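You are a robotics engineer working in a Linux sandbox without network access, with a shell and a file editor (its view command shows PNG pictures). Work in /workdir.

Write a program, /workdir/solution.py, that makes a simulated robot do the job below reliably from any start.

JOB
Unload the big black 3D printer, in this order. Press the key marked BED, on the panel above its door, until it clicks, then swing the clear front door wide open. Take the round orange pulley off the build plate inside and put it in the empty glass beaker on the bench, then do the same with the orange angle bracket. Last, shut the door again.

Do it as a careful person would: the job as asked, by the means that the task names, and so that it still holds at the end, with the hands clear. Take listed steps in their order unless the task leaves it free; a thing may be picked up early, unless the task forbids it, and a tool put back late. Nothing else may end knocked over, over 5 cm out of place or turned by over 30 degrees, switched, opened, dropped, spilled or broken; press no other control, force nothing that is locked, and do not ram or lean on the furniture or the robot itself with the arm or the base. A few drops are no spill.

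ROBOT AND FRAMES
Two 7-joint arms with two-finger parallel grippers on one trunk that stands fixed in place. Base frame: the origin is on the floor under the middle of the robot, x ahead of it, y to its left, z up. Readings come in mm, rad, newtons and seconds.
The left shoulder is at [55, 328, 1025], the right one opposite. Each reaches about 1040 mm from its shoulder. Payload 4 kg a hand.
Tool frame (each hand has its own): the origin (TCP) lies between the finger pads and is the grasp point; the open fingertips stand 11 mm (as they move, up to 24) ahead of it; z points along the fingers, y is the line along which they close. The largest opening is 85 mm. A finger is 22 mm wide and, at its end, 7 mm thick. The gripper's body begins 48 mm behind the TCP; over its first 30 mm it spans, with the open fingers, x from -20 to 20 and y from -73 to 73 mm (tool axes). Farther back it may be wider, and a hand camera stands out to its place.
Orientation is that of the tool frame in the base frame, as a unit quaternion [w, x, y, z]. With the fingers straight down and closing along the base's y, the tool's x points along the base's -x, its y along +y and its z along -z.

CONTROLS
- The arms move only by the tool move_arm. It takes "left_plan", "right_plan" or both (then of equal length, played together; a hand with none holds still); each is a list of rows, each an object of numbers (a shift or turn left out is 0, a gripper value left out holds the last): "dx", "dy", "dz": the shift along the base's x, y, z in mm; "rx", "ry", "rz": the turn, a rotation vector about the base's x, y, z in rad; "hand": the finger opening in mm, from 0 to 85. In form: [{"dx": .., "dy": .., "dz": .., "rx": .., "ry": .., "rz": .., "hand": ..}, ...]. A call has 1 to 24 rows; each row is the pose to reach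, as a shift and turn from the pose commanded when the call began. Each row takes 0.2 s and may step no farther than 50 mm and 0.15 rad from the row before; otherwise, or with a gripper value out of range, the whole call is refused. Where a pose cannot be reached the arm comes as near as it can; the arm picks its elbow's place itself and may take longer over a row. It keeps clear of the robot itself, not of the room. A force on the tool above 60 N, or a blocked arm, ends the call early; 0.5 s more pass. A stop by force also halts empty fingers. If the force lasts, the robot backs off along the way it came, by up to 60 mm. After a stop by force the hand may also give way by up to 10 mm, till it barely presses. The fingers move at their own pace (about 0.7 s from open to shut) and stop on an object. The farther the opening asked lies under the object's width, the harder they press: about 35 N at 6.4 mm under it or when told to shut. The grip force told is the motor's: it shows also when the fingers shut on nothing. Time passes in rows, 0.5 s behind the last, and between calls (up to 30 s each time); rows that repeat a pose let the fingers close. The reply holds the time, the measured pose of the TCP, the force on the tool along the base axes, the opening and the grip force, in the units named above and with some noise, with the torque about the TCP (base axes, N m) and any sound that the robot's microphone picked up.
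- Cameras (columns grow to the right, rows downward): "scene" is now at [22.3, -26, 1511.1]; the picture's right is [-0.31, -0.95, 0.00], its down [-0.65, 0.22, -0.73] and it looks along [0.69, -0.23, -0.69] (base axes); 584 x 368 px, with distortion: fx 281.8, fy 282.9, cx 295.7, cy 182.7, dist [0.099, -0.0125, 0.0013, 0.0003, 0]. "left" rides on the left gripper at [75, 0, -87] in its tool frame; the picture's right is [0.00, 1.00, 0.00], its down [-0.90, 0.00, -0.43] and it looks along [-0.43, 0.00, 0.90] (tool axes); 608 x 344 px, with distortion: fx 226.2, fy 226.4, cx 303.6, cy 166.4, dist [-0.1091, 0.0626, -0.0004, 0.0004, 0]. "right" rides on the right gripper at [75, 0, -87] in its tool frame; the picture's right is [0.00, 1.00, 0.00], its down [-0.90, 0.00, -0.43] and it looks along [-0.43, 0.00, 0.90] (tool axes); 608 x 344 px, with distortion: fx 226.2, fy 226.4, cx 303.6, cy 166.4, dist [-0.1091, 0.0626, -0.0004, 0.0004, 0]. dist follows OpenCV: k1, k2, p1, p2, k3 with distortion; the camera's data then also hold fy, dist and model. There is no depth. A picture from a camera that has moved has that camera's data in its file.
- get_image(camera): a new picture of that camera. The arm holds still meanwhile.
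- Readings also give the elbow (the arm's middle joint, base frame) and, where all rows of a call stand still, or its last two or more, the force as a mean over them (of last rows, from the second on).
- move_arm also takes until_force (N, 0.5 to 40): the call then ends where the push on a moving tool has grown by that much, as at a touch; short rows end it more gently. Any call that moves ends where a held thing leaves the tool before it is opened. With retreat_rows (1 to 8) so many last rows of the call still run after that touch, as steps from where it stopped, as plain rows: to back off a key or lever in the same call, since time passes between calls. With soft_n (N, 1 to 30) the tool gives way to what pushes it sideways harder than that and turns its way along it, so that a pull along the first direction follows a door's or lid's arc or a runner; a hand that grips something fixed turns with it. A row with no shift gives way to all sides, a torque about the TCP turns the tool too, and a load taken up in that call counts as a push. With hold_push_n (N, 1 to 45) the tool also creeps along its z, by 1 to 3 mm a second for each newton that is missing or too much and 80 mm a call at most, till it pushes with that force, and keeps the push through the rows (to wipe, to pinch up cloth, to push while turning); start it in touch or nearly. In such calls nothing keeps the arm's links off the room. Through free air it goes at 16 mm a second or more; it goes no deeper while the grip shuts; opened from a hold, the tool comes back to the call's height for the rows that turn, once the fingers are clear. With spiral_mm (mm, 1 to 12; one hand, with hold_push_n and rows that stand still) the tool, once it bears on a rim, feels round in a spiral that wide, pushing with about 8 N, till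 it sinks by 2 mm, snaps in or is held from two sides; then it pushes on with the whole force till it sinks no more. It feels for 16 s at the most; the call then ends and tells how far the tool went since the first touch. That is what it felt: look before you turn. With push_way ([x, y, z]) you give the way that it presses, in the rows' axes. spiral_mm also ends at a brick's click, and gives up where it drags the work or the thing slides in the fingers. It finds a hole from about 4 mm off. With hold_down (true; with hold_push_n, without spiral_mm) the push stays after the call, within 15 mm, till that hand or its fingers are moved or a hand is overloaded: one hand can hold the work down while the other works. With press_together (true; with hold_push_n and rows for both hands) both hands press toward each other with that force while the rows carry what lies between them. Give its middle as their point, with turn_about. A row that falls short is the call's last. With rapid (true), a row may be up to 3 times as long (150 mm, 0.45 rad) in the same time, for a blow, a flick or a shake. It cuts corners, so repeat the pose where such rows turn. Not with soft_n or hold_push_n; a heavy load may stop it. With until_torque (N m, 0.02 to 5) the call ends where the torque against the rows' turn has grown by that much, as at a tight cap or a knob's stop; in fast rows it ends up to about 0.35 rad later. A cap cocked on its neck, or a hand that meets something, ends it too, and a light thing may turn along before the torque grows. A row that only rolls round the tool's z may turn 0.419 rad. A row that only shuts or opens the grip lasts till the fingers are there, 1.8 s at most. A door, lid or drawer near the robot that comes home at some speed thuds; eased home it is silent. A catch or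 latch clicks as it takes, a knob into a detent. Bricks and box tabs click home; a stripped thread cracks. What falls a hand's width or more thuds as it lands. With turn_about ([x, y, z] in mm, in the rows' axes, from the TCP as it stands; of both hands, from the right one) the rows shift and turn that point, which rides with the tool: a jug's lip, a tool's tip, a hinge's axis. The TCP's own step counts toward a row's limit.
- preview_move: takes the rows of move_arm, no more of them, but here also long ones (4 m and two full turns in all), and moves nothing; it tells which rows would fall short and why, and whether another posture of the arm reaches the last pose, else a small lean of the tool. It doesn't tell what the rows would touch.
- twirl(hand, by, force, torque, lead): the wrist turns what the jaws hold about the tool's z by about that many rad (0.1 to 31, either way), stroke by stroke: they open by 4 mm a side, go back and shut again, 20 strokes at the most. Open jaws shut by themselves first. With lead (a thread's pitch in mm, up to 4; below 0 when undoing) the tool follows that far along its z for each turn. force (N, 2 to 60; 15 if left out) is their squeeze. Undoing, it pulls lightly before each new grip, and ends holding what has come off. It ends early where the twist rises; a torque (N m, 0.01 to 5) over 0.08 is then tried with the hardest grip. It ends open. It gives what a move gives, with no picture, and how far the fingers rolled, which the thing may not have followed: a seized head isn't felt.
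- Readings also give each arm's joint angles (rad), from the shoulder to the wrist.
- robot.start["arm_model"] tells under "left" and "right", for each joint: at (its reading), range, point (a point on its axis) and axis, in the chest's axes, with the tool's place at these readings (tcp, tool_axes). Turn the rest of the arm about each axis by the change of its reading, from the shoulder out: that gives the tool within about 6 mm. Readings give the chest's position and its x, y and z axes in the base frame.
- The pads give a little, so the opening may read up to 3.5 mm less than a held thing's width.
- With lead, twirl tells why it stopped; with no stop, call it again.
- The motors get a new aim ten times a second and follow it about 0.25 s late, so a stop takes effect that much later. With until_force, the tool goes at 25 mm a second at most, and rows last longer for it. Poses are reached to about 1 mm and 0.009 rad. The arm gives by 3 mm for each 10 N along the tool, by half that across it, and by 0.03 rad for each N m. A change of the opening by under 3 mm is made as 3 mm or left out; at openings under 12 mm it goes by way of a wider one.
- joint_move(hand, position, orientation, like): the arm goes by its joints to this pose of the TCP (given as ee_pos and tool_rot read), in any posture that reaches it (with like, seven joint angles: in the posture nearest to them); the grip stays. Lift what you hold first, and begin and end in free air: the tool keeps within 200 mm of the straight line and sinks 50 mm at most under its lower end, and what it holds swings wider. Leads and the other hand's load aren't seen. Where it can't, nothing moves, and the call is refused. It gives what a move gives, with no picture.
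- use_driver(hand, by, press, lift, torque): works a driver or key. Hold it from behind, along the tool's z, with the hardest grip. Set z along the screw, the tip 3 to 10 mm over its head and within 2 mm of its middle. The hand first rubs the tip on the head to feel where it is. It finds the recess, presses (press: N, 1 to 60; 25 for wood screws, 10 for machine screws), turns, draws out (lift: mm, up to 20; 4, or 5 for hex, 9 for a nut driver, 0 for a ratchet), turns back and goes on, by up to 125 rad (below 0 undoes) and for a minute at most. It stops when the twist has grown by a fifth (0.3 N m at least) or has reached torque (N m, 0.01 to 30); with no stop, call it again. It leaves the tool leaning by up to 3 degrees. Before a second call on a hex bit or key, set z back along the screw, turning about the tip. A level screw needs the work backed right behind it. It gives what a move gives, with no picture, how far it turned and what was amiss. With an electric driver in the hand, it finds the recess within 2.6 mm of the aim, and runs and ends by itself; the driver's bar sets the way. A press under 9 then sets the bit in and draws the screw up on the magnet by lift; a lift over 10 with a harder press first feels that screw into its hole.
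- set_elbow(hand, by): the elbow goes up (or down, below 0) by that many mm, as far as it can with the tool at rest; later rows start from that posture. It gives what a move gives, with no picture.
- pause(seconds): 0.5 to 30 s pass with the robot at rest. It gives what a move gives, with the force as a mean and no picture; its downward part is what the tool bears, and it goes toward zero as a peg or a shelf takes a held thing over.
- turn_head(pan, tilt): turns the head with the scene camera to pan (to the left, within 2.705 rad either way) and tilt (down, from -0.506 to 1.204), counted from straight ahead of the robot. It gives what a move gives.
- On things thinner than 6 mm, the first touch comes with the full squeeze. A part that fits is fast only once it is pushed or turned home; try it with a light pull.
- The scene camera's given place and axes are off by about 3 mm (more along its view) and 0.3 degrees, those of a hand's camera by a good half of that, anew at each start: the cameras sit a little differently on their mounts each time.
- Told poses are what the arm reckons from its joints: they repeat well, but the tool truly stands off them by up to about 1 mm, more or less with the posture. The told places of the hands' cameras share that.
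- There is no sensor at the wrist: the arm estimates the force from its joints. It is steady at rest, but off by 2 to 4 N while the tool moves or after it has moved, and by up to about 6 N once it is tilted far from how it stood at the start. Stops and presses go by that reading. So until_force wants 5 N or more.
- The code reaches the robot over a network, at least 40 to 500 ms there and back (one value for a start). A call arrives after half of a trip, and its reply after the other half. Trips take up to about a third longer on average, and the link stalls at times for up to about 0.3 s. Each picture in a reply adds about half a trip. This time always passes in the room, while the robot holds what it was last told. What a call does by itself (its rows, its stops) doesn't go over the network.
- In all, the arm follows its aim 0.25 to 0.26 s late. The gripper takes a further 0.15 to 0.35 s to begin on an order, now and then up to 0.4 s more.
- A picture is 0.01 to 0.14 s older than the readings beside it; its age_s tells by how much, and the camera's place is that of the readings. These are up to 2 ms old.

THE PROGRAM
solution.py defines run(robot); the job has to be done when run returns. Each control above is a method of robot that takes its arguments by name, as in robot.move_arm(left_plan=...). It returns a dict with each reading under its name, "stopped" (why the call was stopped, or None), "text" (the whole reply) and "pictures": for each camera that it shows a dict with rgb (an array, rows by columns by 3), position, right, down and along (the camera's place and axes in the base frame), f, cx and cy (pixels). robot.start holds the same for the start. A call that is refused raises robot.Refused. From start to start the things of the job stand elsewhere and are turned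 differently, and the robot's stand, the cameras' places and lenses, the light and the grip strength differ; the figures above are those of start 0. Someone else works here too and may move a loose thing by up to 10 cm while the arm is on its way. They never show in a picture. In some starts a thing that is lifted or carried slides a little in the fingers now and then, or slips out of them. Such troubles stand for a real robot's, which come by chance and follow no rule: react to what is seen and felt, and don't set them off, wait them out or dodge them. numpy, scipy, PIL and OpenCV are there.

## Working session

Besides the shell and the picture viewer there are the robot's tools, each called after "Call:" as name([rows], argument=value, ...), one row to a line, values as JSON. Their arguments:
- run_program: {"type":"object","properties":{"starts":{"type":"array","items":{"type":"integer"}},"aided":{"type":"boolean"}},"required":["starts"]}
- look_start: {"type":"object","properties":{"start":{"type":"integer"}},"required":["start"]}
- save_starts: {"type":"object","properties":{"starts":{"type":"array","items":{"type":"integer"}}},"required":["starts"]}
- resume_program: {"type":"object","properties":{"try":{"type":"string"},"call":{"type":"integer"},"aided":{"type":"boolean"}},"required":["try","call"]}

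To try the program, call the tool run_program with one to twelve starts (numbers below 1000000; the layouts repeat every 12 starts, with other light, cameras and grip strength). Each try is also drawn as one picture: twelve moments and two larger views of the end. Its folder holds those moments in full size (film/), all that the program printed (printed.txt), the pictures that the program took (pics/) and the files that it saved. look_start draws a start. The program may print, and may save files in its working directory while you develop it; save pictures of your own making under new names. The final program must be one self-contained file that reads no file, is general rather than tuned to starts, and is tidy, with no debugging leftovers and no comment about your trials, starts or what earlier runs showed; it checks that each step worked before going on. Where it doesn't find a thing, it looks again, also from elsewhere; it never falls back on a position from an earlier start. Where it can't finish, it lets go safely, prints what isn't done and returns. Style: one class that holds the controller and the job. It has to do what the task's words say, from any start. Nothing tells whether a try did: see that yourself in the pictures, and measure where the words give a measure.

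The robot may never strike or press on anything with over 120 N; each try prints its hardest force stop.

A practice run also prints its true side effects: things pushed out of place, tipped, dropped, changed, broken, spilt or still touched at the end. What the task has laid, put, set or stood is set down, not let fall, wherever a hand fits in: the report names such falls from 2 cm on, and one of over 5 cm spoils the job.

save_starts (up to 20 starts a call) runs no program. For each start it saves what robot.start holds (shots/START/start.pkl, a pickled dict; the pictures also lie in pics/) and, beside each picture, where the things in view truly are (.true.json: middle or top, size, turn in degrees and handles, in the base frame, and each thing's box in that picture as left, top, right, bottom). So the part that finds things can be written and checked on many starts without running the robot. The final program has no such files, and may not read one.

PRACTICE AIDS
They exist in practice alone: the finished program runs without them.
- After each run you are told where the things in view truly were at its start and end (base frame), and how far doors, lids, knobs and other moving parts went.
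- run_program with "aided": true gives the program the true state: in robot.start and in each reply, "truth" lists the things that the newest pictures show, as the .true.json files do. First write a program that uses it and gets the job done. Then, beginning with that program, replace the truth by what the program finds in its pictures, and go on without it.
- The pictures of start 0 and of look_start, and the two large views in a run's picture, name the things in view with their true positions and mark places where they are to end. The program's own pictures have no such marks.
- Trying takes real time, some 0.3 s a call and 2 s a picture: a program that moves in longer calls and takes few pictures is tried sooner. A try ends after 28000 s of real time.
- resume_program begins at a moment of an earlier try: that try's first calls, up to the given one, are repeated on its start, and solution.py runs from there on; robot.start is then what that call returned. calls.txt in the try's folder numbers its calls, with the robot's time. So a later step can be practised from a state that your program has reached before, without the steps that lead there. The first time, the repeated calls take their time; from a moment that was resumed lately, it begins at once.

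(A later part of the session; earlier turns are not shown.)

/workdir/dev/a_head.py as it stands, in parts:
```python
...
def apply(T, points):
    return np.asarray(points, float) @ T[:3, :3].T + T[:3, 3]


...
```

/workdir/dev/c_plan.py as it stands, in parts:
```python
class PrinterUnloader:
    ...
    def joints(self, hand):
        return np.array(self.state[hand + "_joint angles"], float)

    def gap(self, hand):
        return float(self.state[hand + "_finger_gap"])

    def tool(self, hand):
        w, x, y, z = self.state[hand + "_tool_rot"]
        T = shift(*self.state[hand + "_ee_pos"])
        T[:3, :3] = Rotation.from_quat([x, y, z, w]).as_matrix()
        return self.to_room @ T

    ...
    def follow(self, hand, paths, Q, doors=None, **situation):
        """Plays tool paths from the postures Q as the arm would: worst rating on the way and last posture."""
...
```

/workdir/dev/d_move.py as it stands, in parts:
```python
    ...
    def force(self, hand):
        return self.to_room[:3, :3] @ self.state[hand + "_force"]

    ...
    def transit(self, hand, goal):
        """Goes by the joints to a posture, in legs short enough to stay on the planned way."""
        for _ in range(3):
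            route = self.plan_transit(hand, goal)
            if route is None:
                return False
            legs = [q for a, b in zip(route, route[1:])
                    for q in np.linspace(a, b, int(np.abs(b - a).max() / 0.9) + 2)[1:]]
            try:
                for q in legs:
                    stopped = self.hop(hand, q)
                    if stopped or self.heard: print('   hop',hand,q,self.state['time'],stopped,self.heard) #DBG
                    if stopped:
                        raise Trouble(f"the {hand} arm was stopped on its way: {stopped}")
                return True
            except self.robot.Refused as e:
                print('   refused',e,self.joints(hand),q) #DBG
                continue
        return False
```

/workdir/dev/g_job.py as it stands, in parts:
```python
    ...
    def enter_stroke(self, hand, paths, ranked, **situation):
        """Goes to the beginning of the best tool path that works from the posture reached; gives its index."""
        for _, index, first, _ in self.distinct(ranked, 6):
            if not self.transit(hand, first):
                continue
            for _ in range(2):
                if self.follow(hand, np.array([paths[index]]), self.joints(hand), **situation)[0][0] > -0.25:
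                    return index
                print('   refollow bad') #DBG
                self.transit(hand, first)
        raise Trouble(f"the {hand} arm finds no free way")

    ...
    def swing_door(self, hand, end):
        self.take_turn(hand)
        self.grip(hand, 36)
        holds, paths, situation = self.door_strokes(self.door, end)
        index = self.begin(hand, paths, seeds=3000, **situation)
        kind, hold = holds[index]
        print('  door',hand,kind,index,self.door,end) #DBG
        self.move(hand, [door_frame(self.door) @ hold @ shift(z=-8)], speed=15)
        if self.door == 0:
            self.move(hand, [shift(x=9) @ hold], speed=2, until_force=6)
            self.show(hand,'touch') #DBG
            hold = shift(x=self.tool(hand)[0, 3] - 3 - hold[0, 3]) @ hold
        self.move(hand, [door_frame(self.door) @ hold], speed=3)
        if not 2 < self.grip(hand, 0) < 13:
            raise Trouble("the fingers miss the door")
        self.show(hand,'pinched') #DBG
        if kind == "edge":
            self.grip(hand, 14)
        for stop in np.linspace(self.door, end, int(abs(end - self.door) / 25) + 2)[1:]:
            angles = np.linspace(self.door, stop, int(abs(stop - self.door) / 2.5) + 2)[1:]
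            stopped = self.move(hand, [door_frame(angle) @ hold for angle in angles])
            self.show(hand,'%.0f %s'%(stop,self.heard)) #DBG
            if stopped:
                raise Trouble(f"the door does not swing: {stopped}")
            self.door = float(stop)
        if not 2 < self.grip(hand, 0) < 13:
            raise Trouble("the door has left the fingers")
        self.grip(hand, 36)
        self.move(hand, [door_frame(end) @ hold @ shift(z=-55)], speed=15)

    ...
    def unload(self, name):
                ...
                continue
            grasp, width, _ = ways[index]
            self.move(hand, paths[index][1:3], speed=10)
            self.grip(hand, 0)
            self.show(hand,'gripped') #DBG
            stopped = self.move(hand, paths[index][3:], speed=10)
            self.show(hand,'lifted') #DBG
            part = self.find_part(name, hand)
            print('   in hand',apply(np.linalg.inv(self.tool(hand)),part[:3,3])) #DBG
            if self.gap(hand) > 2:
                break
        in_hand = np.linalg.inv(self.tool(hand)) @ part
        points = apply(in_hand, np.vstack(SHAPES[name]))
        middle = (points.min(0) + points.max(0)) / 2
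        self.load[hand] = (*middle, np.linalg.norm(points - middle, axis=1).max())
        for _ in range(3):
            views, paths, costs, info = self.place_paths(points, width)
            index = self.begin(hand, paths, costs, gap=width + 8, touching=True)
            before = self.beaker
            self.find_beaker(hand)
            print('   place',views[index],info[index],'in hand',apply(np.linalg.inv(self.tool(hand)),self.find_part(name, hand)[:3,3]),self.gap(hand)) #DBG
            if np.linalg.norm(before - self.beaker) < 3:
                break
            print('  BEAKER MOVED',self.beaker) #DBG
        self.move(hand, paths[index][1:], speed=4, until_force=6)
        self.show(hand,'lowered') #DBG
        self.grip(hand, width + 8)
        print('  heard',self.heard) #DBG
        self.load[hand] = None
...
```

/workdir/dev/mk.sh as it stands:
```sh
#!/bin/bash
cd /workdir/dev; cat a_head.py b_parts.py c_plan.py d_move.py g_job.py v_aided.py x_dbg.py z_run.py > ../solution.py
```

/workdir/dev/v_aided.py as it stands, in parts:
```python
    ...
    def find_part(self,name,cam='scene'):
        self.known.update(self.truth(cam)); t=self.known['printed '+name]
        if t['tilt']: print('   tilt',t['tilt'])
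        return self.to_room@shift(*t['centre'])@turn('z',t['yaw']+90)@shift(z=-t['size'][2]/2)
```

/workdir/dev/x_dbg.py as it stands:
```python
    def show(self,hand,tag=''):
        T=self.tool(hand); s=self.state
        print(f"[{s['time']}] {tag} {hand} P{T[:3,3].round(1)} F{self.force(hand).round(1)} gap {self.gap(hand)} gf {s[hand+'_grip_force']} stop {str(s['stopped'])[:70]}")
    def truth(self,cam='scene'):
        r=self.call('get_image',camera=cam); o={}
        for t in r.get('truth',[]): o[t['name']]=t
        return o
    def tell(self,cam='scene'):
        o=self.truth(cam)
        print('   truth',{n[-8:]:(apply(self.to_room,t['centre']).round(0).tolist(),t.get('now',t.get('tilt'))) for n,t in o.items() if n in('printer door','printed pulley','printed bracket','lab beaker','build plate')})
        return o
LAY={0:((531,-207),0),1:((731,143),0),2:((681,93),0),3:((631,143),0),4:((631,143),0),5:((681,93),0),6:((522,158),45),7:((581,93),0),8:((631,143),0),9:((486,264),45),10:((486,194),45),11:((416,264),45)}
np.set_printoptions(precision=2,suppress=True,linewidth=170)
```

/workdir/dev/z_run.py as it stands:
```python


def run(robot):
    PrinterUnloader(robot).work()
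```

```bash
cd /workdir/dev; python - <<'E'
import re
s=open('g_job.py').read()
s=s.replace("print('   refollow bad') #DBG","print('   refollow bad',self.follow(hand, np.array([paths[index]]), self.joints(hand), **situation)[0],self.follow(hand, np.array([paths[index]]), first, **situation)[0],first,self.joints(hand)-first) #DBG")
s=s.replace("""print('   in hand',apply(np.linalg.inv(self.tool(hand)),part[:3,3])) #DBG""","""self.inhand(name,hand) #DBG""")
s=s.replace("""print('   place',views[index],info[index],'in hand',apply(np.linalg.inv(self.tool(hand)),self.find_part(name, hand)[:3,3]),self.gap(hand)) #DBG""","""print('   place',views[index],np.round(info[index],1)); self.inhand(name,hand) #DBG""")
s=s.replace("""            self.show(hand,'%.0f %s'%(stop,self.heard)) #DBG
""","""            if self.heard or np.linalg.norm(self.force(hand))>7: self.show(hand,'%.0f %s'%(stop,self.heard)) #DBG
""")
open('g_job.py','w').write(s)
s=open('x_dbg.py').read()
s=s.replace("LAY={","""    def inhand(self,name,hand):
        t=self.truth(hand).get('printed '+name)
        print('   in hand',t and apply(np.linalg.inv(self.tool(hand))@self.to_room,t['centre']),t and t['tilt'],self.gap(hand))
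LAY={""")
open('x_dbg.py','w').write(s)
s=open('d_move.py').read()
s=s.replace("if stopped or self.heard: print(","if stopped or self.heard or np.abs(self.joints(hand)-q).max()>0.25: print(").replace("'   hop',hand,q,","'   hop',hand,q,self.joints(hand)-q,")
open('d_move.py','w').write(s)
E
./mk.sh
```

```text
(no output)
```

Call:
run_program(starts=[12,13,14,18,19,21,22], aided=true)

```text
start 12: the program crashed; ended at 57 s after 27 calls; force stops 0; side effects: none; picture: runs/010_start12/film.png
truly, at the start (base frame, mm): printer bed key middle [529.0, -367.0, 1213.0], slid to -0.0 (shut 0.0, open 2.0); printer door middle [535.0, -395.0, 1013.0], turned to 0.0 degrees (shut 0.0, open 115.0); printed pulley middle [670.0, -350.0, 924.0], turned -90.0 degrees; lab beaker middle [633.0, -57.0, 857.0], turned 9.0 degrees; printed bracket middle [670.0, -440.0, 931.0], turned -90.0 degrees; printer heat key middle [529.0, -344.0, 1213.0], slid to -0.0 (shut 0.0, open 2.0); printer model key middle [529.0, -321.0, 1213.0], slid to -0.0 (shut 0.0, open 2.0); lamp pouch middle [556.0, 448.0, 823.0], turned -48.0 degrees; fan pouch middle [620.0, 329.0, 836.0], turned -60.0 degrees; dial pouch middle [620.0, 310.0, 822.0], turned -52.0 degrees; beeper pouch middle [616.0, 403.0, 822.0], turned -30.0 degrees; build plate middle [719.0, -394.0, 918.0], turned -90.0 degrees; light sensor pouch middle [599.0, 530.0, 822.0], turned -119.0 degrees; push switch pouch middle [662.0, 448.0, 824.0], turned -34.0 degrees; display hand middle [663.0, 82.0, 983.0], turned -90.0 degrees
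truly, at the end (base frame, mm): printer bed key middle [529.0, -367.0, 1213.0], slid to -0.0 (shut 0.0, open 2.0); printer door middle [413.0, -354.0, 1013.0], turned to 40.0 degrees (shut 0.0, open 115.0); printed pulley middle [670.0, -350.0, 924.0], turned -90.0 degrees; lab beaker middle [633.0, -57.0, 857.0], turned 9.0 degrees; printed bracket middle [670.0, -440.0, 931.0], turned -90.0 degrees
truly, parts that move: printer bed key slides from 0 (shut) to 2 (open) mm: -0 at the start, -0 to 2 on the way, -0 at the end; printer door turns from 0 (shut) to 115 (open) degrees: 0 at the start, 0 to 40.1 on the way, 40 at the end; printer heat key slides from 0 (shut) to 2 (open) mm: -0 at the start, -0 to -0 on the way, -0 at the end; printer model key slides from 0 (shut) to 2 (open) mm: -0 at the start, -0 to -0 on the way, -0 at the end; printer lid turns from 0 (shut) to 100 (open) degrees: -0 at the start, -0 to -0 on the way, -0 at the end; printer gantry slides from -80 (shut) to 120 (open) mm: 120 at the start, 120 to 120 on the way, 120 at the end; printer start key slides from 0 (shut) to 2 (open) mm: -0 at the start, -0 to -0 on the way, -0 at the end; printer stop key slides from 0 (shut) to 2 (open) mm: -0 at the start, -0 to -0 on the way, -0 at the end
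[19.3] key (0, 24, 0) click right P[ -28.6 -162.5 1212.3] F[-4.8 -0.1  2.9] gap 0.0 gf 27.1 stop stopped in row 10 (right hand): the force on the tool changed by as mu
[('right', 0, 40), ('left', 40, 110.0)]
  door right handle 8 0.0 40
[38.4] touch right P[ -21.2 -360.7 1074.1] F[-1.2  0.3  1.3] gap 35.9 gf 0.0 stop stopped in row 8 (right hand): the force on the tool changed by as muc
[41.3] pinched right P[ -23.9 -361.3 1071.2] F[-1.   1.   0.9] gap 8.1 gf 36.6 stop None
Traceback (most recent call last):
  File "solution.py", line 735, in run
    PrinterUnloader(robot).work()
    ~~~~~~~~~~~~~~~~~~~~~~~~~~~^^
  File "solution.py", line 697, in work
    self.swing_door(hand, end)
    ~~~~~~~~~~~~~~~^^^^^^^^^^^
  File "solution.py", line 548, in swing_door
    index = self.begin(hand, paths, seeds=3000, **situation)
  File "solution.py", line 461, in begin
    return self.enter_stroke(hand, paths, self.rank_strokes(hand, paths, costs, seeds, **situation), **situation)
           ~~~~~~~~~~~~~~~~~^^^^^^^^^^^^^^^^^^^^^^^^^^^^^^^^^^^^^^^^^^^^^^^^^^^^^^^^^^^^^^^^^^^^^^^^^^^^^^^^^^^^^
  File "solution.py", line 450, in enter_stroke
    raise Trouble(f"the {hand} arm finds no free way")
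<run_path>.Trouble: the left arm finds no free way

start 13: the program ran to its end; ended at 295 s after 125 calls; force stops 0; side effects: none; picture: runs/010_start13/film.png
truly, at the start (base frame, mm): printer bed key middle [729.0, -17.0, 1213.0], slid to -0.0 (shut 0.0, open 2.0); printer door middle [735.0, -45.0, 1013.0], turned to 0.0 degrees (shut 0.0, open 115.0); printed pulley middle [870.0, 0.0, 924.0], turned -90.0 degrees; lab beaker middle [845.0, 284.0, 857.0], turned -85.0 degrees; printed bracket middle [870.0, -90.0, 931.0], turned -90.0 degrees; laminated sign middle [747.0, -560.0, 1144.0], turned -90.0 degrees; printer stop key middle [729.0, -79.0, 1213.0], slid to -0.0 (shut 0.0, open 2.0)
truly, at the end (base frame, mm): printer bed key middle [729.0, -17.0, 1213.0], slid to -0.0 (shut 0.0, open 2.0); printer door middle [735.0, -45.0, 1013.0], turned to -0.0 degrees (shut 0.0, open 115.0); printed pulley middle [852.0, 283.0, 824.0], turned -95.0 degrees; lab beaker middle [845.0, 284.0, 857.0], turned -85.0 degrees; printed bracket middle [846.0, 280.0, 851.0], turned -180.0 degrees
truly, parts that move: printer bed key slides from 0 (shut) to 2 (open) mm: -0 at the start, -0 to 1.7 on the way, -0 at the end; printer door turns from 0 (shut) to 115 (open) degrees: 0 at the start, 0 to 110.1 on the way, -0 at the end; printer stop key slides from 0 (shut) to 2 (open) mm: -0 at the start, -0 to -0 on the way, -0 at the end; printer start key slides from 0 (shut) to 2 (open) mm: -0 at the start, -0 to -0 on the way, -0 at the end; printer heat key slides from 0 (shut) to 2 (open) mm: -0 at the start, -0 to -0 on the way, -0 at the end; printer model key slides from 0 (shut) to 2 (open) mm: -0 at the start, -0 to -0 on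 the way, -0 at the end; printer lid turns from 0 (shut) to 100 (open) degrees: -0 at the start, -0 to -0 on the way, -0 at the end; printer gantry slides from -80 (shut) to 120 (open) mm: 120 at the start, 120 to 120 on the way, 120 at the end
[29.2] key (0, 12, 0) click right P[ -27.5 -161.7 1207.5] F[-2.8  0.2  1.7] gap 0.0 gf 17.1 stop stopped in row 10 (right hand): the force on the tool changed by as mu
[('right', 0, 55), ('left', 55, 110.0)]
  door right handle 4 0.0 55
[46.6] touch right P[ -23.  -360.8 1066.2] F[-1.2 -1.7  1.1] gap 36.0 gf 0.1 stop stopped in row 9 (right hand): the force on the tool changed by as muc
[50.2] pinched right P[ -25.4 -361.7 1064.7] F[ 0.2 -0.4  0.8] gap 8.1 gf 27.5 stop None
  door left handle 6 55.0 110.0
[93.7] pinched left P[-310.6 -185.3 1068.6] F[ 0.7 -3.1 -0.7] gap 8.1 gf 26.2 stop None
  carrier pulley left 0.47 -1.68 (0, 50, 0) [6.1 9.2]
[132.3] gripped left P[ 127.7 -139.8  940.3] F[ 2.7 -3.   1.3] gap 42.9 gf 26.2 stop None
[135.4] lifted left P[  59.7 -122.4  971.8] F[ 1.8 -4.2  0. ] gap 42.9 gf 26.5 stop None
   in hand [-6.61 -0.69 19.9 ] 0 42.9
   place (0, 50, 0) [7.2 9.2]
   in hand [-6.49 -1.34 19.13] 15 42.9
[156.6] lowered left P[106.  139.9 932.7] F[ 1.4 -2.2 -0.8] gap 42.9 gf 26.5 stop None
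  heard thud
   truth {'ter door': ([-178.0, 61.0, 1013.0], 110.1), 'd pulley': ([121.0, 139.0, 824.0], 0), 'b beaker': ([114.0, 141.0, 857.0], 0), ' bracket': ([139.0, -233.0, 931.0], 0), 'ld plate': ([187.0, -187.0, 918.0], 0)}
  carrier bracket left 0.41 -3.03 (-30, 30, 60) [45.   7.9]
[181.4] gripped left P[ 109.4 -210.2  949.4] F[ 2.  -2.9  0.3] gap 4.8 gf 24.4 stop None
[184.5] lifted left P[  39.1 -210.4  982.3] F[ 2.8 -3.7  0. ] gap 4.8 gf 24.0 stop None
   in hand [ 2.25 22.56 35.01] 0 4.8
   place (-15, 30, 60) [45.  8.]
   in hand [ 2.32 22.29 33.62] 50 4.8
[209.3] lowered left P[ 90.8 149.1 925.9] F[ 2.2 -3.7  0.3] gap 4.8 gf 24.4 stop None
  heard 
   truth {'ter door': ([-178.0, 61.0, 1013.0], 110.1), 'd pulley': ([121.0, 140.0, 824.0], 0), 'b beaker': ([114.0, 141.0, 857.0], 0), ' bracket': ([115.0, 137.0, 851.0], 0), 'ld plate': ([187.0, -187.0, 918.0], 0)}
  door left handle 7 110.0 55
[235.2] pinched left P[-330.4  148.1 1068.2] F[-0.3 -3.1 -1.5] gap 8.1 gf 26.8 stop None
  door right handle 4 55.0 0
[273.7] pinched right P[-311.  -184.4 1065. ] F[0.9 0.  2.1] gap 8.1 gf 27.0 stop None
[281.3] 0 click right P[ -27.4 -361.7 1064.1] F[ 2.1 -1.8  2.6] gap 8.1 gf 27.2 stop None

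start 14: the program ran to its end; ended at 277 s after 139 calls; force stops 0; side effects: none; picture: runs/010_start14/film.png
truly, at the start (base frame, mm): printer bed key middle [679.0, -67.0, 1213.0], slid to -0.0 (shut 0.0, open 2.0); printer door middle [685.0, -95.0, 1013.0], turned to 0.0 degrees (shut 0.0, open 115.0); printed pulley middle [820.0, -50.0, 924.0], turned -90.0 degrees; lab beaker middle [779.0, 232.0, 857.0], turned -92.0 degrees; printed bracket middle [820.0, -140.0, 931.0], turned -90.0 degrees; printer stop key middle [679.0, -129.0, 1213.0], slid to -0.0 (shut 0.0, open 2.0); printer start key middle [679.0, -105.0, 1213.0], slid to -0.0 (shut 0.0, open 2.0); laminated sign middle [697.0, -610.0, 1144.0], turned -90.0 degrees; printer heat key middle [679.0, -44.0, 1213.0], slid to -0.0 (shut 0.0, open 2.0); printer model key middle [679.0, -21.0, 1213.0], slid to -0.0 (shut 0.0, open 2.0)
truly, at the end (base frame, mm): printer bed key middle [679.0, -67.0, 1213.0], slid to -0.0 (shut 0.0, open 2.0); printer door middle [685.0, -95.0, 1013.0], turned to -0.0 degrees (shut 0.0, open 115.0); printed pulley middle [772.0, 231.0, 824.0], turned 174.0 degrees; lab beaker middle [777.0, 233.0, 857.0], turned -91.0 degrees; printed bracket middle [777.0, 230.0, 851.0], turned 179.0 degrees
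truly, parts that move: printer bed key slides from 0 (shut) to 2 (open) mm: -0 at the start, -0 to 2 on the way, -0 at the end; printer door turns from 0 (shut) to 115 (open) degrees: 0 at the start, 0 to 109.9 on the way, -0 at the end; printer stop key slides from 0 (shut) to 2 (open) mm: -0 at the start, -0 to -0 on the way, -0 at the end; printer start key slides from 0 (shut) to 2 (open) mm: -0 at the start, -0 to -0 on the way, -0 at the end; printer heat key slides from 0 (shut) to 2 (open) mm: -0 at the start, -0 to -0 on the way, -0 at the end; printer model key slides from 0 (shut) to 2 (open) mm: -0 at the start, -0 to -0 on the way, -0 at the end; printer lid turns from 0 (shut) to 100 (open) degrees: -0 at the start, -0 to -0 on the way, -0 at the end; printer gantry slides from -80 (shut) to 120 (open) mm: 120 at the start, 120 to 120 on the way, 120 at the end
-1.13  0.22 -1.89  1.44 -1.8  -0.59  0.07]
   refused it found no way there; nothing moved [-1.7  -0.43 -2.09  1.76 -1.71  0.31  0.39] [-1.03  0.25 -1.78  1.42 -1.76 -0.55 -0.1 ]
   refused it found no way there; nothing moved [-1.7  -0.43 -2.09  1.76 -1.71  0.31  0.39] [-1.05  0.19 -1.72  1.43 -1.84 -0.53 -0.04]
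   refused it found no way there; nothing moved [-1.7  -0.43 -2.09  1.76 -1.71  0.31  0.39] [-1.19 -0.01 -1.74  1.37 -1.94 -0.31 -0.06]
   refused it found no way there; nothing moved [-1.7  -0.43 -2.09  1.76 -1.71  0.31  0.39] [-1.14  0.   -1.66  1.31 -1.97 -0.33 -0.01]
   refused it found no way there; nothing moved [-1.7  -0.43 -2.09  1.76 -1.71  0.31  0.39] [-0.87  0.09 -1.4   1.32 -1.96 -0.57 -0.28]
   refused it found no way there; nothing moved [-1.7  -0.43 -2.09  1.76 -1.71  0.31  0.39] [-1.07  0.1  -1.52  1.23 -0.85  0.89  1.2 ]
   refused it found no way there; nothing moved [-1.14 -0.01 -1.55  1.33 -0.9   0.77  1.17] [-0.55  0.4  -0.97  0.9  -0.1   1.24  1.96]
   place (-30, 80, 120) [10.1  8.9]
   in hand [-5.75  1.65 19.55] 60 42.4
[147.2] lowered left P[ 90.3 138.4 937.1] F[-0.9 -0.5  1.2] gap 42.4 gf 41.4 stop None
  heard 
   truth {'ter door': ([-179.0, 60.0, 1013.0], 109.9), 'd pulley': ([92.0, 136.0, 824.0], 0), 'b beaker': ([97.0, 139.0, 857.0], 0), ' bracket': ([139.0, -233.0, 931.0], 0), 'ld plate': ([188.0, -187.0, 918.0], 0)}
  carrier bracket left 0.67 -3.12 (-30, 40, 60) [54.6  5.8]
[179.1] gripped left P[ 109.4 -211.   949.5] F[-1.6 -2.3  0.1] gap 4.8 gf 39.1 stop None
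[181.9] lifted left P[  39.2 -211.   981.4] F[ 0.5 -2.   0.1] gap 4.8 gf 38.7 stop None
   in hand [ 1.86 23.07 34.93] 0 4.8
   refused it found no way there; nothing moved [ 0.27  0.04 -0.85  1.45 -0.72 -0.36  2.07] [-0.19 -0.18 -0.42  1.73 -1.35  0.05  2.1 ]
   place (-30, 40, 60) [55.3  5.8]
   in hand [ 2.37 22.93 33.14] 47 4.8
[204.0] lowered left P[ 82.9 149.5 920.1] F[-1.1 -2.9  0.5] gap 4.8 gf 39.8 stop None
  heard 
   truth {'ter door': ([-179.0, 60.0, 1013.0], 109.9), 'd pulley': ([91.0, 138.0, 824.0], 0), 'b beaker': ([96.0, 140.0, 857.0], 0), ' bracket': ([96.0, 137.0, 851.0], 0), 'ld plate': ([188.0, -187.0, 918.0], 0)}
  door left handle 6 110.0 55
[222.1] pinched left P[-329.2  148.2 1068.2] F[ 4.1 -2.1 -0.4] gap 8.0 gf 41.8 stop None
  door right handle 7 55.0 0
[253.9] pinched right P[-310.7 -185.1 1068.3] F[-1.7 -2.1  2.6] gap 8.0 gf 41.3 stop None
[260.6] 0 click right P[ -27.  -360.8 1068.3] F[-3.7 -1.7  1.7] gap 8.0 gf 41.9 stop None

start 18: the program ran to its end; ended at 274 s after 131 calls; force stops 0; side effects: none; picture: runs/010_start18/film.png
truly, at the start (base frame, mm): printer bed key middle [633.0, 44.0, 1213.0], slid to -0.0 (shut 0.0, open 2.0); printer door middle [658.0, 28.0, 1013.0], turned to 0.0 degrees (shut 0.0, open 115.0); printed pulley middle [721.0, 156.0, 924.0], turned -45.0 degrees; lab beaker middle [497.0, 333.0, 857.0], turned 34.0 degrees; printed bracket middle [785.0, 92.0, 931.0], turned -45.0 degrees; display hand middle [411.0, 456.0, 983.0], turned -45.0 degrees; display hand lead middle [410.0, 326.0, 805.0]; printer model key middle [601.0, 76.0, 1213.0], slid to -0.0 (shut 0.0, open 2.0); tied lead hank middle [544.0, 453.0, 824.0], turned 15.0 degrees; printer heat key middle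 [617.0, 60.0, 1213.0], slid to -0.0 (shut 0.0, open 2.0); light string reel middle [332.0, 576.0, 831.0], turned -45.0 degrees; dial pouch middle [219.0, 586.0, 822.0], turned -7.0 degrees; fan pouch middle [206.0, 600.0, 836.0], turned -15.0 degrees; printer start key middle [660.0, 17.0, 1213.0], slid to -0.0 (shut 0.0, open 2.0); tied lead hank middle [553.0, 588.0, 824.0], turned -45.0 degrees
truly, at the end (base frame, mm): printer bed key middle [633.0, 44.0, 1213.0], slid to -0.0 (shut 0.0, open 2.0); printer door middle [658.0, 28.0, 1013.0], turned to -0.0 degrees (shut 0.0, open 115.0); lab beaker middle [496.0, 333.0, 857.0], turned 33.0 degrees; printed bracket middle [496.0, 335.0, 851.0], turned -127.0 degrees; lamp pouch middle [76.0, 639.0, 823.0], turned -3.0 degrees; light sensor pouch middle [49.0, 728.0, 822.0], turned -74.0 degrees
truly, parts that move: printer bed key slides from 0 (shut) to 2 (open) mm: -0 at the start, -0 to 2 on the way, -0 at the end; printer door turns from 0 (shut) to 115 (open) degrees: 0 at the start, 0 to 110.1 on the way, -0 at the end; printer model key slides from 0 (shut) to 2 (open) mm: -0 at the start, -0 to -0 on the way, -0 at the end; printer heat key slides from 0 (shut) to 2 (open) mm: -0 at the start, -0 to -0 on the way, -0 at the end; printer start key slides from 0 (shut) to 2 (open) mm: -0 at the start, -0 to -0 on the way, -0 at the end; printer stop key slides from 0 (shut) to 2 (open) mm: -0 at the start, -0 to -0 on the way, -0 at the end; printer lid turns from 0 (shut) to 100 (open) degrees: -0 at the start, -0 to -0 on the way, -0 at the end; printer gantry slides from -80 (shut) to 120 (open) mm: 120 at the start, 120 to 120 on the way, 120 at the end
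ool changed by as mu
[('right', 0, 70), ('right', 70, 110.0)]
   hop right [ 2.39 -0.74  1.34  1.52 -0.98 -0.61  0.25] [-0.05  0.23  0.29  0.    0.11  0.27 -0.41] 35.5 None 
  door right handle 8 0.0 70
[43.2] touch right P[ -20.3 -360.4 1073.4] F[-3.   0.8 -1. ] gap 35.8 gf 0.2 stop stopped in row 8 (right hand): the force on the tool changed by as muc
[46.4] pinched right P[ -22.7 -361.  1071.5] F[-0.7  2.4 -0.8] gap 8.0 gf 32.6 stop None
  door right edge 33 70.0 110.0
[79.7] pinched right P[-215.5  -82.3 1160.8] F[0.1 1.  0.1] gap 4.8 gf 31.4 stop None
  carrier pulley left 1.4 -1.74 (-30, 80, 120) [9.6 8.9]
  carrier pulley right 0.49 -1.72 (0, 60, 180) [6.9 8.8]
[113.1] gripped right P[ 128.1 -139.4  939.9] F[-1.6  0.8 -4. ] gap 42.9 gf 32.2 stop None
[116.0] lifted right P[  59.8 -120.3  971.8] F[ 0.   0.6 -3.1] gap 42.9 gf 32.7 stop None
   in hand [-5.6   0.73 19.65] 0 42.9
   place (0, 60, 0) [9.9 8.8]
   in hand [-5.95  0.09 18.73] 25 42.9
[135.5] lowered right P[100.6 142.5 933.4] F[ 0.1  1.3 -1.2] gap 42.9 gf 32.4 stop None
  heard 
   truth {'ter door': ([-178.0, 61.0, 1013.0], 109.9), 'd pulley': ([105.0, 142.0, 824.0], 0), 'b beaker': ([106.0, 141.0, 857.0], 0), 'ld plate': ([188.0, -187.0, 918.0], 0)}
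  carrier bracket right 0.5 -3.09 (-30, 30, 60) [45.   7.9]
[161.7] gripped right P[ 109.7 -210.2  949.4] F[-1.1  2.5 -2.9] gap 4.8 gf 30.5 stop None
[165.3] lifted right P[  39.6 -210.2  981.4] F[ 0.3  2.5 -4.4] gap 4.8 gf 30.5 stop None
   in hand [ 2.41 22.44 33.76] 0 4.8
   refused it found no way there; nothing moved [ 0.76  0.14  0.52  1.73 -1.08 -0.09  0.09] [ 1.12 -0.09  0.85  1.74 -1.67 -0.29  0.19]
   refused it found no way there; nothing moved [ 0.76  0.14  0.52  1.73 -1.08 -0.09  0.09] [ 1.02  0.13  0.45  1.48 -1.74 -0.44  0.35]
   place (-30, 40, 60) [54.8  5.8]
   in hand [ 2.91 24.06 34.84] 47 4.8
[193.7] lowered right P[ 92.1 151.7 919.3] F[-1.4  1.6 -2.5] gap 4.8 gf 30.1 stop None
  heard 
   truth {'ter door': ([-178.0, 61.0, 1013.0], 109.9), 'd pulley': ([101.0, 145.0, 824.0], 0), 'b beaker': ([105.0, 142.0, 857.0], 0), ' bracket': ([107.0, 144.0, 851.0], 0), 'ld plate': ([188.0, -187.0, 918.0], 0)}
  door right edge 32 110.0 70
[220.1] pinched right P[-217.9   74.9 1161.5] F[-1.1  0.6 -0.4] gap 4.8 gf 31.4 stop None
  door right handle 7 70.0 0
[251.2] pinched right P[-347.   -98.3 1068.5] F[ 0.1 -0.1 -1.7] gap 8.0 gf 32.9 stop None
[259.4] 0 click right P[ -26.  -360.9 1068.3] F[-0.8  0.3 -1.9] gap 8.0 gf 33.0 stop None

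start 19: the program ran to its end; ended at 324 s after 147 calls; force stops 0; side effects: none; picture: runs/010_start19/film.png
truly, at the start (base frame, mm): printer bed key middle [579.0, -67.0, 1213.0], slid to -0.0 (shut 0.0, open 2.0); printer door middle [585.0, -95.0, 1013.0], turned to 0.0 degrees (shut 0.0, open 115.0); printed pulley middle [720.0, -50.0, 924.0], turned -90.0 degrees; lab beaker middle [674.0, 233.0, 857.0], turned 82.0 degrees; printed bracket middle [720.0, -140.0, 931.0], turned -90.0 degrees; printer stop key middle [579.0, -129.0, 1213.0], slid to -0.0 (shut 0.0, open 2.0); printer start key middle [579.0, -105.0, 1213.0], slid to -0.0 (shut 0.0, open 2.0); laminated sign middle [597.0, -610.0, 1144.0], turned -90.0 degrees; printer heat key middle [579.0, -44.0, 1213.0], slid to -0.0 (shut 0.0, open 2.0); printer model key middle [579.0, -21.0, 1213.0], slid to -0.0 (shut 0.0, open 2.0); display hand middle [713.0, 382.0, 983.0], turned -90.0 degrees; display hand lead middle [620.0, 290.0, 805.0]; front linkage arm middle [621.0, -667.0, 1269.0], turned to -0.0 degrees (shut -90.0, open 90.0)
truly, at the end (base frame, mm): printer bed key middle [579.0, -67.0, 1213.0], slid to -0.0 (shut 0.0, open 2.0); printer door middle [585.0, -95.0, 1013.0], turned to 0.0 degrees (shut 0.0, open 115.0); lab beaker middle [674.0, 233.0, 857.0], turned 82.0 degrees; printed bracket middle [674.0, 233.0, 875.0], turned 177.0 degrees
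truly, parts that move: printer bed key slides from 0 (shut) to 2 (open) mm: -0 at the start, -0 to 1.7 on the way, -0 at the end; printer door turns from 0 (shut) to 115 (open) degrees: 0 at the start, 0 to 110.1 on the way, 0 at the end; printer stop key slides from 0 (shut) to 2 (open) mm: -0 at the start, -0 to -0 on the way, -0 at the end; printer start key slides from 0 (shut) to 2 (open) mm: -0 at the start, -0 to -0 on the way, -0 at the end; printer heat key slides from 0 (shut) to 2 (open) mm: -0 at the start, -0 to -0 on the way, -0 at the end; printer model key slides from 0 (shut) to 2 (open) mm: -0 at the start, -0 to -0 on the way, -0 at the end; front linkage arm turns from -90 (shut) to 90 (open) degrees: -0 at the start, -0 to -0 on the way, -0 at the end; printer lid turns from 0 (shut) to 100 (open) degrees: -0 at the start, -0 to -0 on the way, -0 at the end
[29.4] key (0, 24, 0) click right P[ -28.7 -161.3 1212.6] F[-2.   3.8  0.4] gap 0.0 gf 27.2 stop stopped in row 10 (right hand): the force on the tool changed by as mu
[('left', 0, 40), ('left', 40, 110.0)]
  door left handle 5 0.0 40
[69.2] touch left P[ -22.5 -361.4 1065.3] F[-1.4 -2.7  2.7] gap 35.9 gf 0.1 stop stopped in row 9 (left hand): the force on the tool changed by as much
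[72.5] pinched left P[ -24.7 -360.5 1065.4] F[-0.5 -3.3  2.9] gap 8.0 gf 36.6 stop None
  door left handle 8 40.0 110.0
[108.0] pinched left P[-250.4 -259.7 1071.7] F[1.4 0.9 3. ] gap 8.0 gf 36.6 stop None
  carrier pulley left 0.47 -1.92 (0, 70, 180) [10.2  9. ]
[146.3] gripped left P[ 127.5 -140.   939.6] F[ 0.2 -3.4  3.2] gap 42.8 gf 36.4 stop None
[149.3] lifted left P[  60.3 -121.6  972. ] F[-0.2 -4.2  3.3] gap 42.8 gf 36.8 stop None
   in hand [-5.16  1.27 18.79] 0 42.8
   place (0, 60, 0) [9.6 8.8]
   in hand [-4.11  1.56 19.24] 25 42.8
[174.2] lowered left P[ 88.4 141.3 933.2] F[ 1.1 -2.1  1.2] gap 42.8 gf 36.1 stop None
  heard 
   truth {'ter door': ([-178.0, 61.0, 1013.0], 110.1), 'd pulley': ([98.0, 141.0, 836.0], 90), 'b beaker': ([93.0, 140.0, 857.0], 0), ' bracket': ([139.0, -233.0, 931.0], 0), 'ld plate': ([188.0, -187.0, 918.0], 0)}
  carrier bracket left 0.44 -3.08 (-30, 30, 60) [45.   7.9]
[202.9] gripped left P[ 110.  -210.   949.1] F[ 0.2 -2.5  3.2] gap 0.0 gf 28.2 stop None
[205.9] lifted left P[  39.3 -210.1  981.1] F[ 0.3 -3.2  3.5] gap 0.0 gf 28.7 stop None
   in hand [ 12.31 -67.92 105.65] 0 0.0
[216.7] gripped left P[ 104.1 -118.6  948.9] F[ 0.8 -2.7  3. ] gap 4.8 gf 34.6 stop None
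[219.7] lifted left P[  33.8 -116.5  981.5] F[ 0.2 -3.5  3.1] gap 4.8 gf 34.2 stop None
   in hand [ 2.76 22.41 34.66] 0 4.8
   place (-30, 40, 60) [53.5  5.8]
   in hand [ 4.7  23.   33.71] 47 4.8
[241.8] lowered left P[ 79.  151.  920.4] F[ 0.  -2.   2.3] gap 4.8 gf 34.1 stop None
  heard 
   truth {'ter door': ([-178.0, 61.0, 1013.0], 110.1), 'd pulley': ([100.0, 141.0, 836.0], 90), 'b beaker': ([93.0, 140.0, 857.0], 0), ' bracket': ([93.0, 140.0, 875.0], 0), 'ld plate': ([188.0, -187.0, 918.0], 0)}
  door left handle 8 110.0 40
[272.8] pinched left P[-330.8  147.1 1072. ] F[ 1.8 -2.3  2.2] gap 8.0 gf 37.1 stop None
  door left handle 5 40.0 0
[299.2] pinched left P[-252.2 -257.7 1065.4] F[ 2.4 -1.2  2.9] gap 8.0 gf 36.7 stop None
[304.4] 0 click left P[ -27.1 -360.3 1066. ] F[-0.4  0.5  5.6] gap 8.0 gf 36.7 stop None

start 21: the program ran to its end; ended at 306 s after 140 calls; force stops 0; side effects: none; picture: runs/010_start21/film.png
truly, at the start (base frame, mm): printer bed key middle [598.0, 150.0, 1213.0], slid to -0.0 (shut 0.0, open 2.0); printer door middle [623.0, 134.0, 1013.0], turned to 0.0 degrees (shut 0.0, open 115.0); printed pulley middle [686.0, 262.0, 924.0], turned -45.0 degrees; lab beaker middle [465.0, 457.0, 857.0], turned -39.0 degrees; printed bracket middle [750.0, 198.0, 931.0], turned -45.0 degrees; printer model key middle [566.0, 182.0, 1213.0], slid to -0.0 (shut 0.0, open 2.0); printer heat key middle [582.0, 166.0, 1213.0], slid to -0.0 (shut 0.0, open 2.0); display hand middle [375.0, 562.0, 983.0], turned -45.0 degrees; display hand lead middle [375.0, 432.0, 805.0]; printer start key middle [625.0, 123.0, 1213.0], slid to -0.0 (shut 0.0, open 2.0); printer stop key middle [642.0, 106.0, 1213.0], slid to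 -0.0 (shut 0.0, open 2.0); tied lead hank middle [509.0, 559.0, 824.0], turned 15.0 degrees; build plate middle [751.0, 265.0, 918.0], turned -45.0 degrees
truly, at the end (base frame, mm): printer bed key middle [598.0, 150.0, 1213.0], slid to -0.0 (shut 0.0, open 2.0); printer door middle [623.0, 134.0, 1013.0], turned to -0.0 degrees (shut 0.0, open 115.0); printed pulley middle [469.0, 453.0, 824.0], turned -13.0 degrees; lab beaker middle [465.0, 458.0, 857.0], turned -39.0 degrees; printed bracket middle [468.0, 456.0, 851.0], turned -70.0 degrees; lamp pouch middle [41.0, 745.0, 823.0], turned -3.0 degrees; beeper pouch middle [116.0, 756.0, 822.0], turned 15.0 degrees; light sensor pouch middle [14.0, 834.0, 822.0], turned -74.0 degrees; fan pouch middle [171.0, 706.0, 836.0], turned -15.0 degrees; dial pouch middle [184.0, 693.0, 822.0], turned -7.0 degrees; push switch pouch middle [116.0, 820.0, 824.0], turned 11.0 degrees
truly, parts that move: printer bed key slides from 0 (shut) to 2 (open) mm: -0 at the start, -0 to 1.6 on the way, -0 at the end; printer door turns from 0 (shut) to 115 (open) degrees: 0 at the start, 0 to 110.1 on the way, -0 at the end; printer model key slides from 0 (shut) to 2 (open) mm: -0 at the start, -0 to -0 on the way, -0 at the end; printer heat key slides from 0 (shut) to 2 (open) mm: -0 at the start, -0 to -0 on the way, -0 at the end; printer start key slides from 0 (shut) to 2 (open) mm: -0 at the start, -0 to -0 on the way, -0 at the end; printer stop key slides from 0 (shut) to 2 (open) mm: -0 at the start, -0 to -0 on the way, -0 at the end; printer lid turns from 0 (shut) to 100 (open) degrees: -0 at the start, -0 to -0 on the way, -0 at the end; printer gantry slides from -80 (shut) to 120 (open) mm: 120 at the start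, 120 to 120 on the way, 120 at the end
[26.0] key (0, 24, 0) click right P[ -28.8 -162.4 1213.1] F[-5.8 -4.8  0. ] gap 0.0 gf 31.2 stop stopped in row 10 (right hand): the force on the tool changed by as mu
[('right', 0, 55), ('right', 55, 110.0)]
  door right handle 4 0.0 55
[47.3] touch right P[ -22.8 -361.3 1065.7] F[-4.  -4.7  0.2] gap 36.0 gf 0.4 stop stopped in row 9 (right hand): the force on the tool changed by as muc
[50.8] pinched right P[ -25.  -360.1 1065.8] F[-2.7 -5.2  0.2] gap 8.1 gf 41.2 stop None
  door right edge 32 55.0 110.0
[84.3] pinched right P[-186.3 -135.5 1161.4] F[-1.8 -1.   0.3] gap 5.2 gf 39.1 stop None
  carrier pulley left 0.44 -1.57 (0, 70, 150) [6.  8.8]
  carrier pulley right 0.36 -0.71 (-30, 20, 0) [5.1 9.2]
[134.2] gripped left P[ 128.1 -142.6  940. ] F[-1.5  0.6  3.7] gap 42.9 gf 40.2 stop None
[137.2] lifted left P[  58.3 -143.   971.9] F[ 0.1  0.8 -0.8] gap 42.9 gf 40.0 stop None
   in hand [-7.13  0.56 19.3 ] 0 42.9
   place (15, 70, 0) [13.2  8.8]
   in hand [-7.23  0.19 18.65] 35 42.9
[165.4] lowered left P[122.2 152.  933.5] F[-0.4 -0.2 -0.2] gap 42.9 gf 39.9 stop None
  heard 
   truth {'ter door': ([-177.0, 60.0, 1013.0], 110.0), 'd pulley': ([122.0, 147.0, 824.0], 0), 'b beaker': ([122.0, 152.0, 857.0], 0), ' bracket': ([140.0, -233.0, 931.0], 0), 'ld plate': ([188.0, -187.0, 918.0], 0)}
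  carrier bracket left 0.51 -1.96 (0, 50, 60) [60.7  4.1]
  carrier bracket right 0.61 -1.79 (-30, 20, 60) [36.3 10.8]
[194.7] gripped left P[ 110.5 -211.3  949.4] F[-0.5  1.2  0.1] gap 4.9 gf 37.8 stop None
[197.8] lifted left P[  40.7 -211.6  981.3] F[-0.4  1.7 -1.8] gap 4.9 gf 38.2 stop None
   in hand [ 1.73 22.57 34.42] 0 4.9
   place (15, 50, 30) [37.   3.8]
   in hand [ 2.23 23.   34.02] 27 4.9
[218.0] lowered left P[107.1 162.6 928.8] F[1.1 1.3 0. ] gap 4.9 gf 37.7 stop None
  heard 
   truth {'ter door': ([-177.0, 60.0, 1013.0], 110.0), 'd pulley': ([122.0, 146.0, 824.0], 0), 'b beaker': ([122.0, 152.0, 857.0], 0), ' bracket': ([123.0, 148.0, 851.0], 0), 'ld plate': ([188.0, -187.0, 918.0], 0)}
  door right edge 32 110.0 55
[252.3] pinched right P[-217.4   75.2 1161.7] F[-0.8 -2.4  0.7] gap 4.9 gf 39.2 stop None
  door right handle 5 55.0 0
[284.0] pinched right P[-311.5 -184.3 1065.5] F[-3.3 -4.5 -0.9] gap 8.1 gf 40.7 stop None
[292.1] 0 click right P[ -28.  -359.8 1065.2] F[-1.1 -3.1 -0.3] gap 8.1 gf 40.7 stop None

start 22: the program ran to its end; ended at 288 s after 131 calls; force stops 0; side effects: none; picture: runs/010_start22/film.png
truly, at the start (base frame, mm): printer bed key middle [598.0, 79.0, 1213.0], slid to -0.0 (shut 0.0, open 2.0); printer door middle [623.0, 64.0, 1013.0], turned to 0.0 degrees (shut 0.0, open 115.0); printed pulley middle [686.0, 191.0, 924.0], turned -45.0 degrees; lab beaker middle [463.0, 375.0, 857.0], turned 81.0 degrees; printed bracket middle [750.0, 127.0, 931.0], turned -45.0 degrees; display hand middle [375.0, 492.0, 983.0], turned -45.0 degrees; printer model key middle [566.0, 112.0, 1213.0], slid to -0.0 (shut 0.0, open 2.0); display hand lead middle [375.0, 361.0, 805.0]; display hand light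 button middle [422.0, 453.0, 827.0], slid to -0.0 (shut 0.0, open 2.0); printer heat key middle [582.0, 95.0, 1213.0], slid to -0.0 (shut 0.0, open 2.0); tied lead hank middle [509.0, 488.0, 824.0], turned 15.0 degrees; printer start key middle [625.0, 52.0, 1213.0], slid to -0.0 (shut 0.0, open 2.0); printer stop key middle [642.0, 35.0, 1213.0], slid to -0.0 (shut 0.0, open 2.0); light string reel middle [297.0, 611.0, 831.0], turned -45.0 degrees; tied lead hank middle [518.0, 624.0, 824.0], turned -45.0 degrees
truly, at the end (base frame, mm): printer bed key middle [598.0, 79.0, 1213.0], slid to -0.0 (shut 0.0, open 2.0); printer door middle [623.0, 64.0, 1013.0], turned to -0.0 degrees (shut 0.0, open 115.0); printed pulley middle [464.0, 384.0, 824.0], turned -115.0 degrees; lab beaker middle [462.0, 374.0, 857.0], turned 81.0 degrees; printed bracket middle [463.0, 373.0, 851.0], turned -137.0 degrees; fan pouch middle [171.0, 636.0, 836.0], turned -15.0 degrees; lamp pouch middle [41.0, 675.0, 823.0], turned -3.0 degrees; beeper pouch middle [116.0, 685.0, 822.0], turned 15.0 degrees; push switch pouch middle [116.0, 750.0, 824.0], turned 11.0 degrees; dial pouch middle [184.0, 622.0, 822.0], turned -7.0 degrees; light sensor pouch middle [14.0, 763.0, 822.0], turned -74.0 degrees; timer pouch middle [233.0, 748.0, 836.0], turned -3.0 degrees; motor pack box middle [134.0, 907.0, 880.0], turned -6.0 degrees; servo pouch middle [225.0, 762.0, 822.0], turned -15.0 degrees; light string reel middle [297.0, 611.0, 831.0], turned -45.0 degrees; tilt sensor pouch middle [130.0, 866.0, 822.0], turned 3.0 degrees
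truly, parts that move: printer bed key slides from 0 (shut) to 2 (open) mm: -0 at the start, -0 to 1.7 on the way, -0 at the end; printer door turns from 0 (shut) to 115 (open) degrees: 0 at the start, 0 to 110.3 on the way, -0 at the end; printer model key slides from 0 (shut) to 2 (open) mm: -0 at the start, -0 to -0 on the way, -0 at the end; display hand light button slides from 0 (shut) to 2 (open) mm: -0 at the start, -0 to -0 on the way, -0 at the end; printer heat key slides from 0 (shut) to 2 (open) mm: -0 at the start, -0 to -0 on the way, -0 at the end; printer start key slides from 0 (shut) to 2 (open) mm: -0 at the start, -0 to -0 on the way, -0 at the end; printer stop key slides from 0 (shut) to 2 (open) mm: -0 at the start, -0 to -0 on the way, -0 at the end; printer lid turns from 0 (shut) to 100 (open) degrees: -0 at the start, -0 to -0 on the way, -0 at the end
07  0.21  1.25] [ 0.02 -0.01  0.01 -0.    0.05 -0.01 -0.05]
   refollow bad [-9.] [1.] [ 1.76 -0.1   1.23  1.95 -1.07  0.21  1.25] [-0.   -0.   -0.01 -0.    0.02 -0.   -0.03]
[29.6] key (0, 24, 0) click right P[ -28.8 -161.9 1212.8] F[-2.8 -2.6  1.6] gap 0.0 gf 9.9 stop stopped in row 10 (right hand): the force on the tool changed by as mu
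[('right', 0, 70), ('right', 70, 110.0)]
  door right handle 8 0.0 70
[48.7] touch right P[ -20.6 -361.6 1074.2] F[-2.5 -1.1  0.8] gap 36.0 gf 0.5 stop stopped in row 8 (right hand): the force on the tool changed by as muc
[52.0] pinched right P[ -24.  -361.7 1071.2] F[-1.6 -3.3  1.6] gap 7.9 gf 19.7 stop None
  door right edge 32 70.0 110.0
[86.1] pinched right P[-215.   -82.7 1160.7] F[-0.3 -0.7  0.3] gap 4.8 gf 18.1 stop None
  carrier pulley left 0.61 -1.63 (-30, 80, 120) [9.6 8.9]
  carrier pulley right 0.4 -1.33 (0, 60, 30) [4.5 8.8]
[133.9] gripped left P[ 127.3 -143.5  939.8] F[0.1 0.6 0.4] gap 42.8 gf 18.7 stop None
[136.8] lifted left P[  57.6 -144.2  971.8] F[0.6 0.4 0.7] gap 42.8 gf 18.8 stop None
   tilt 5
   in hand [-6.65  0.75 18.08] 5 42.8
   place (0, 70, 30) [8.5 8.8]
   in hand [-7.64  1.24 19.61] 31 42.4
[154.9] lowered left P[110.7 141.2 937.4] F[-0.5  1.5 -0.1] gap 42.4 gf 18.6 stop None
  heard 
   truth {'ter door': ([-178.0, 61.0, 1013.0], 110.1), 'd pulley': ([120.0, 150.0, 824.0], 0), 'b beaker': ([111.0, 145.0, 857.0], 0), ' bracket': ([139.0, -234.0, 931.0], 0), 'ld plate': ([187.0, -187.0, 918.0], 0)}
  carrier bracket left 0.54 -2.29 (0, 50, 60) [60.7  4.1]
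  carrier bracket right 0.63 -2.45 (-15, 40, 60) [54.6  5.8]
[188.2] gripped right P[ 109.8 -211.6  949.7] F[-2.  -2.7  0.4] gap 5.2 gf 18.0 stop None
[191.2] lifted right P[  39.2 -211.3  981.4] F[ 0.2 -2.8  0.7] gap 4.8 gf 17.8 stop None
   in hand [ 2.65 22.72 34.11] 0 4.8
   place (-15, 40, 60) [54.4  5.8]
   in hand [-1.84 22.82 36.29] 50 4.8
[212.7] lowered right P[ 95.2 151.2 919.6] F[-1.2 -1.8  2.2] gap 4.8 gf 17.7 stop None
  heard 
   truth {'ter door': ([-178.0, 61.0, 1013.0], 110.1), 'd pulley': ([119.0, 150.0, 824.0], 0), 'b beaker': ([110.0, 144.0, 857.0], 0), ' bracket': ([110.0, 143.0, 851.0], 0)}
  door right edge 32 110.0 70
[232.4] pinched right P[-218.    74.9 1160.8] F[-1.9 -0.5  1.1] gap 4.8 gf 18.8 stop None
  door right handle 8 70.0 0
[265.4] pinched right P[-347.6  -99.7 1071.8] F[ 0.1 -0.1  1. ] gap 7.9 gf 19.8 stop None
[273.9] 0 click right P[ -24.7 -361.8 1071.8] F[-2.6 -4.6  2.6] gap 7.9 gf 19.1 stop None
```

```bash
cd /workdir; cat dev/mont.py; ls runs/010_start13/pics | grep -v png | tr '\n' ' '; for r in 13 19 22; do ls runs/010_start$r/pics/*[tf]t.png runs/010_start$r/pics/*ght.png| grep -v 000_ | xargs -n1 basename | tr '\n' ' '; echo; done
```

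```text
import sys,cv2,numpy as np,glob
# usage: mont.py out cols scale gamma files...
out,cols,sc,g=sys.argv[1],int(sys.argv[2]),float(sys.argv[3]),float(sys.argv[4])
ims=[]
for f in sys.argv[5:]:
    i=cv2.imread(f); i=(255*(i/255.)**g).astype('uint8'); i=cv2.resize(i,None,fx=sc,fy=sc,interpolation=cv2.INTER_CUBIC if sc>1 else cv2.INTER_AREA)
    cv2.putText(i,f.split('/')[-1][:-4],(4,14),0,.45,(0,255,255),1); ims.append(i)
H=max(i.shape[0] for i in ims);W=max(i.shape[1] for i in ims)
ims=[cv2.copyMakeBorder(i,0,H-i.shape[0],0,W-i.shape[1],0) for i in ims]
while len(ims)%cols: ims.append(ims[0]*0)
cv2.imwrite(out,np.vstack([np.hstack(ims[i:i+cols]) for i in range(0,len(ims),cols)]))
000_left.json 000_right.json 000_scene.json 001_scene.json 013_right.json 061_scene.json 062_scene.json 071_left.json 076_left.json 077_left.json 084_left.json 085_left.json 090_left.json 091_scene.json 092_scene.json 099_left.json 104_left.json 105_left.json 115_left.json 116_left.json 121_left.json 013_right.png 071_left.png 076_left.png 077_left.png 084_left.png 085_left.png 090_left.png 099_left.png 104_left.png 105_left.png 115_left.png 116_left.png 121_left.png 
015_right.png 081_left.png 086_left.png 087_left.png 098_left.png 099_left.png 104_left.png 117_left.png 122_left.png 123_left.png 126_left.png 131_left.png 132_left.png 140_left.png 141_left.png 146_left.png 
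016_right.png 076_left.png 081_left.png 082_left.png 090_left.png 091_left.png 096_left.png 109_right.png 114_right.png 115_right.png 123_right.png 124_right.png 129_right.png 
```

```bash
cd /workdir; a=runs/010_start13/pics; b=runs/010_start19/pics; c=runs/010_start22/pics; python dev/mont.py pics/m1.png 3 0.85 0.8 $a/013_right.png $a/071_left.png $a/076_left.png $a/084_left.png $a/090_left.png $a/099_left.png $a/104_left.png $a/115_left.png $a/121_left.png $b/098_left.png $b/140_left.png $c/090_left.png; ls runs/010_start13
```

```text
calls.txt
film
film.png
pics
printed.txt
solution.py
```

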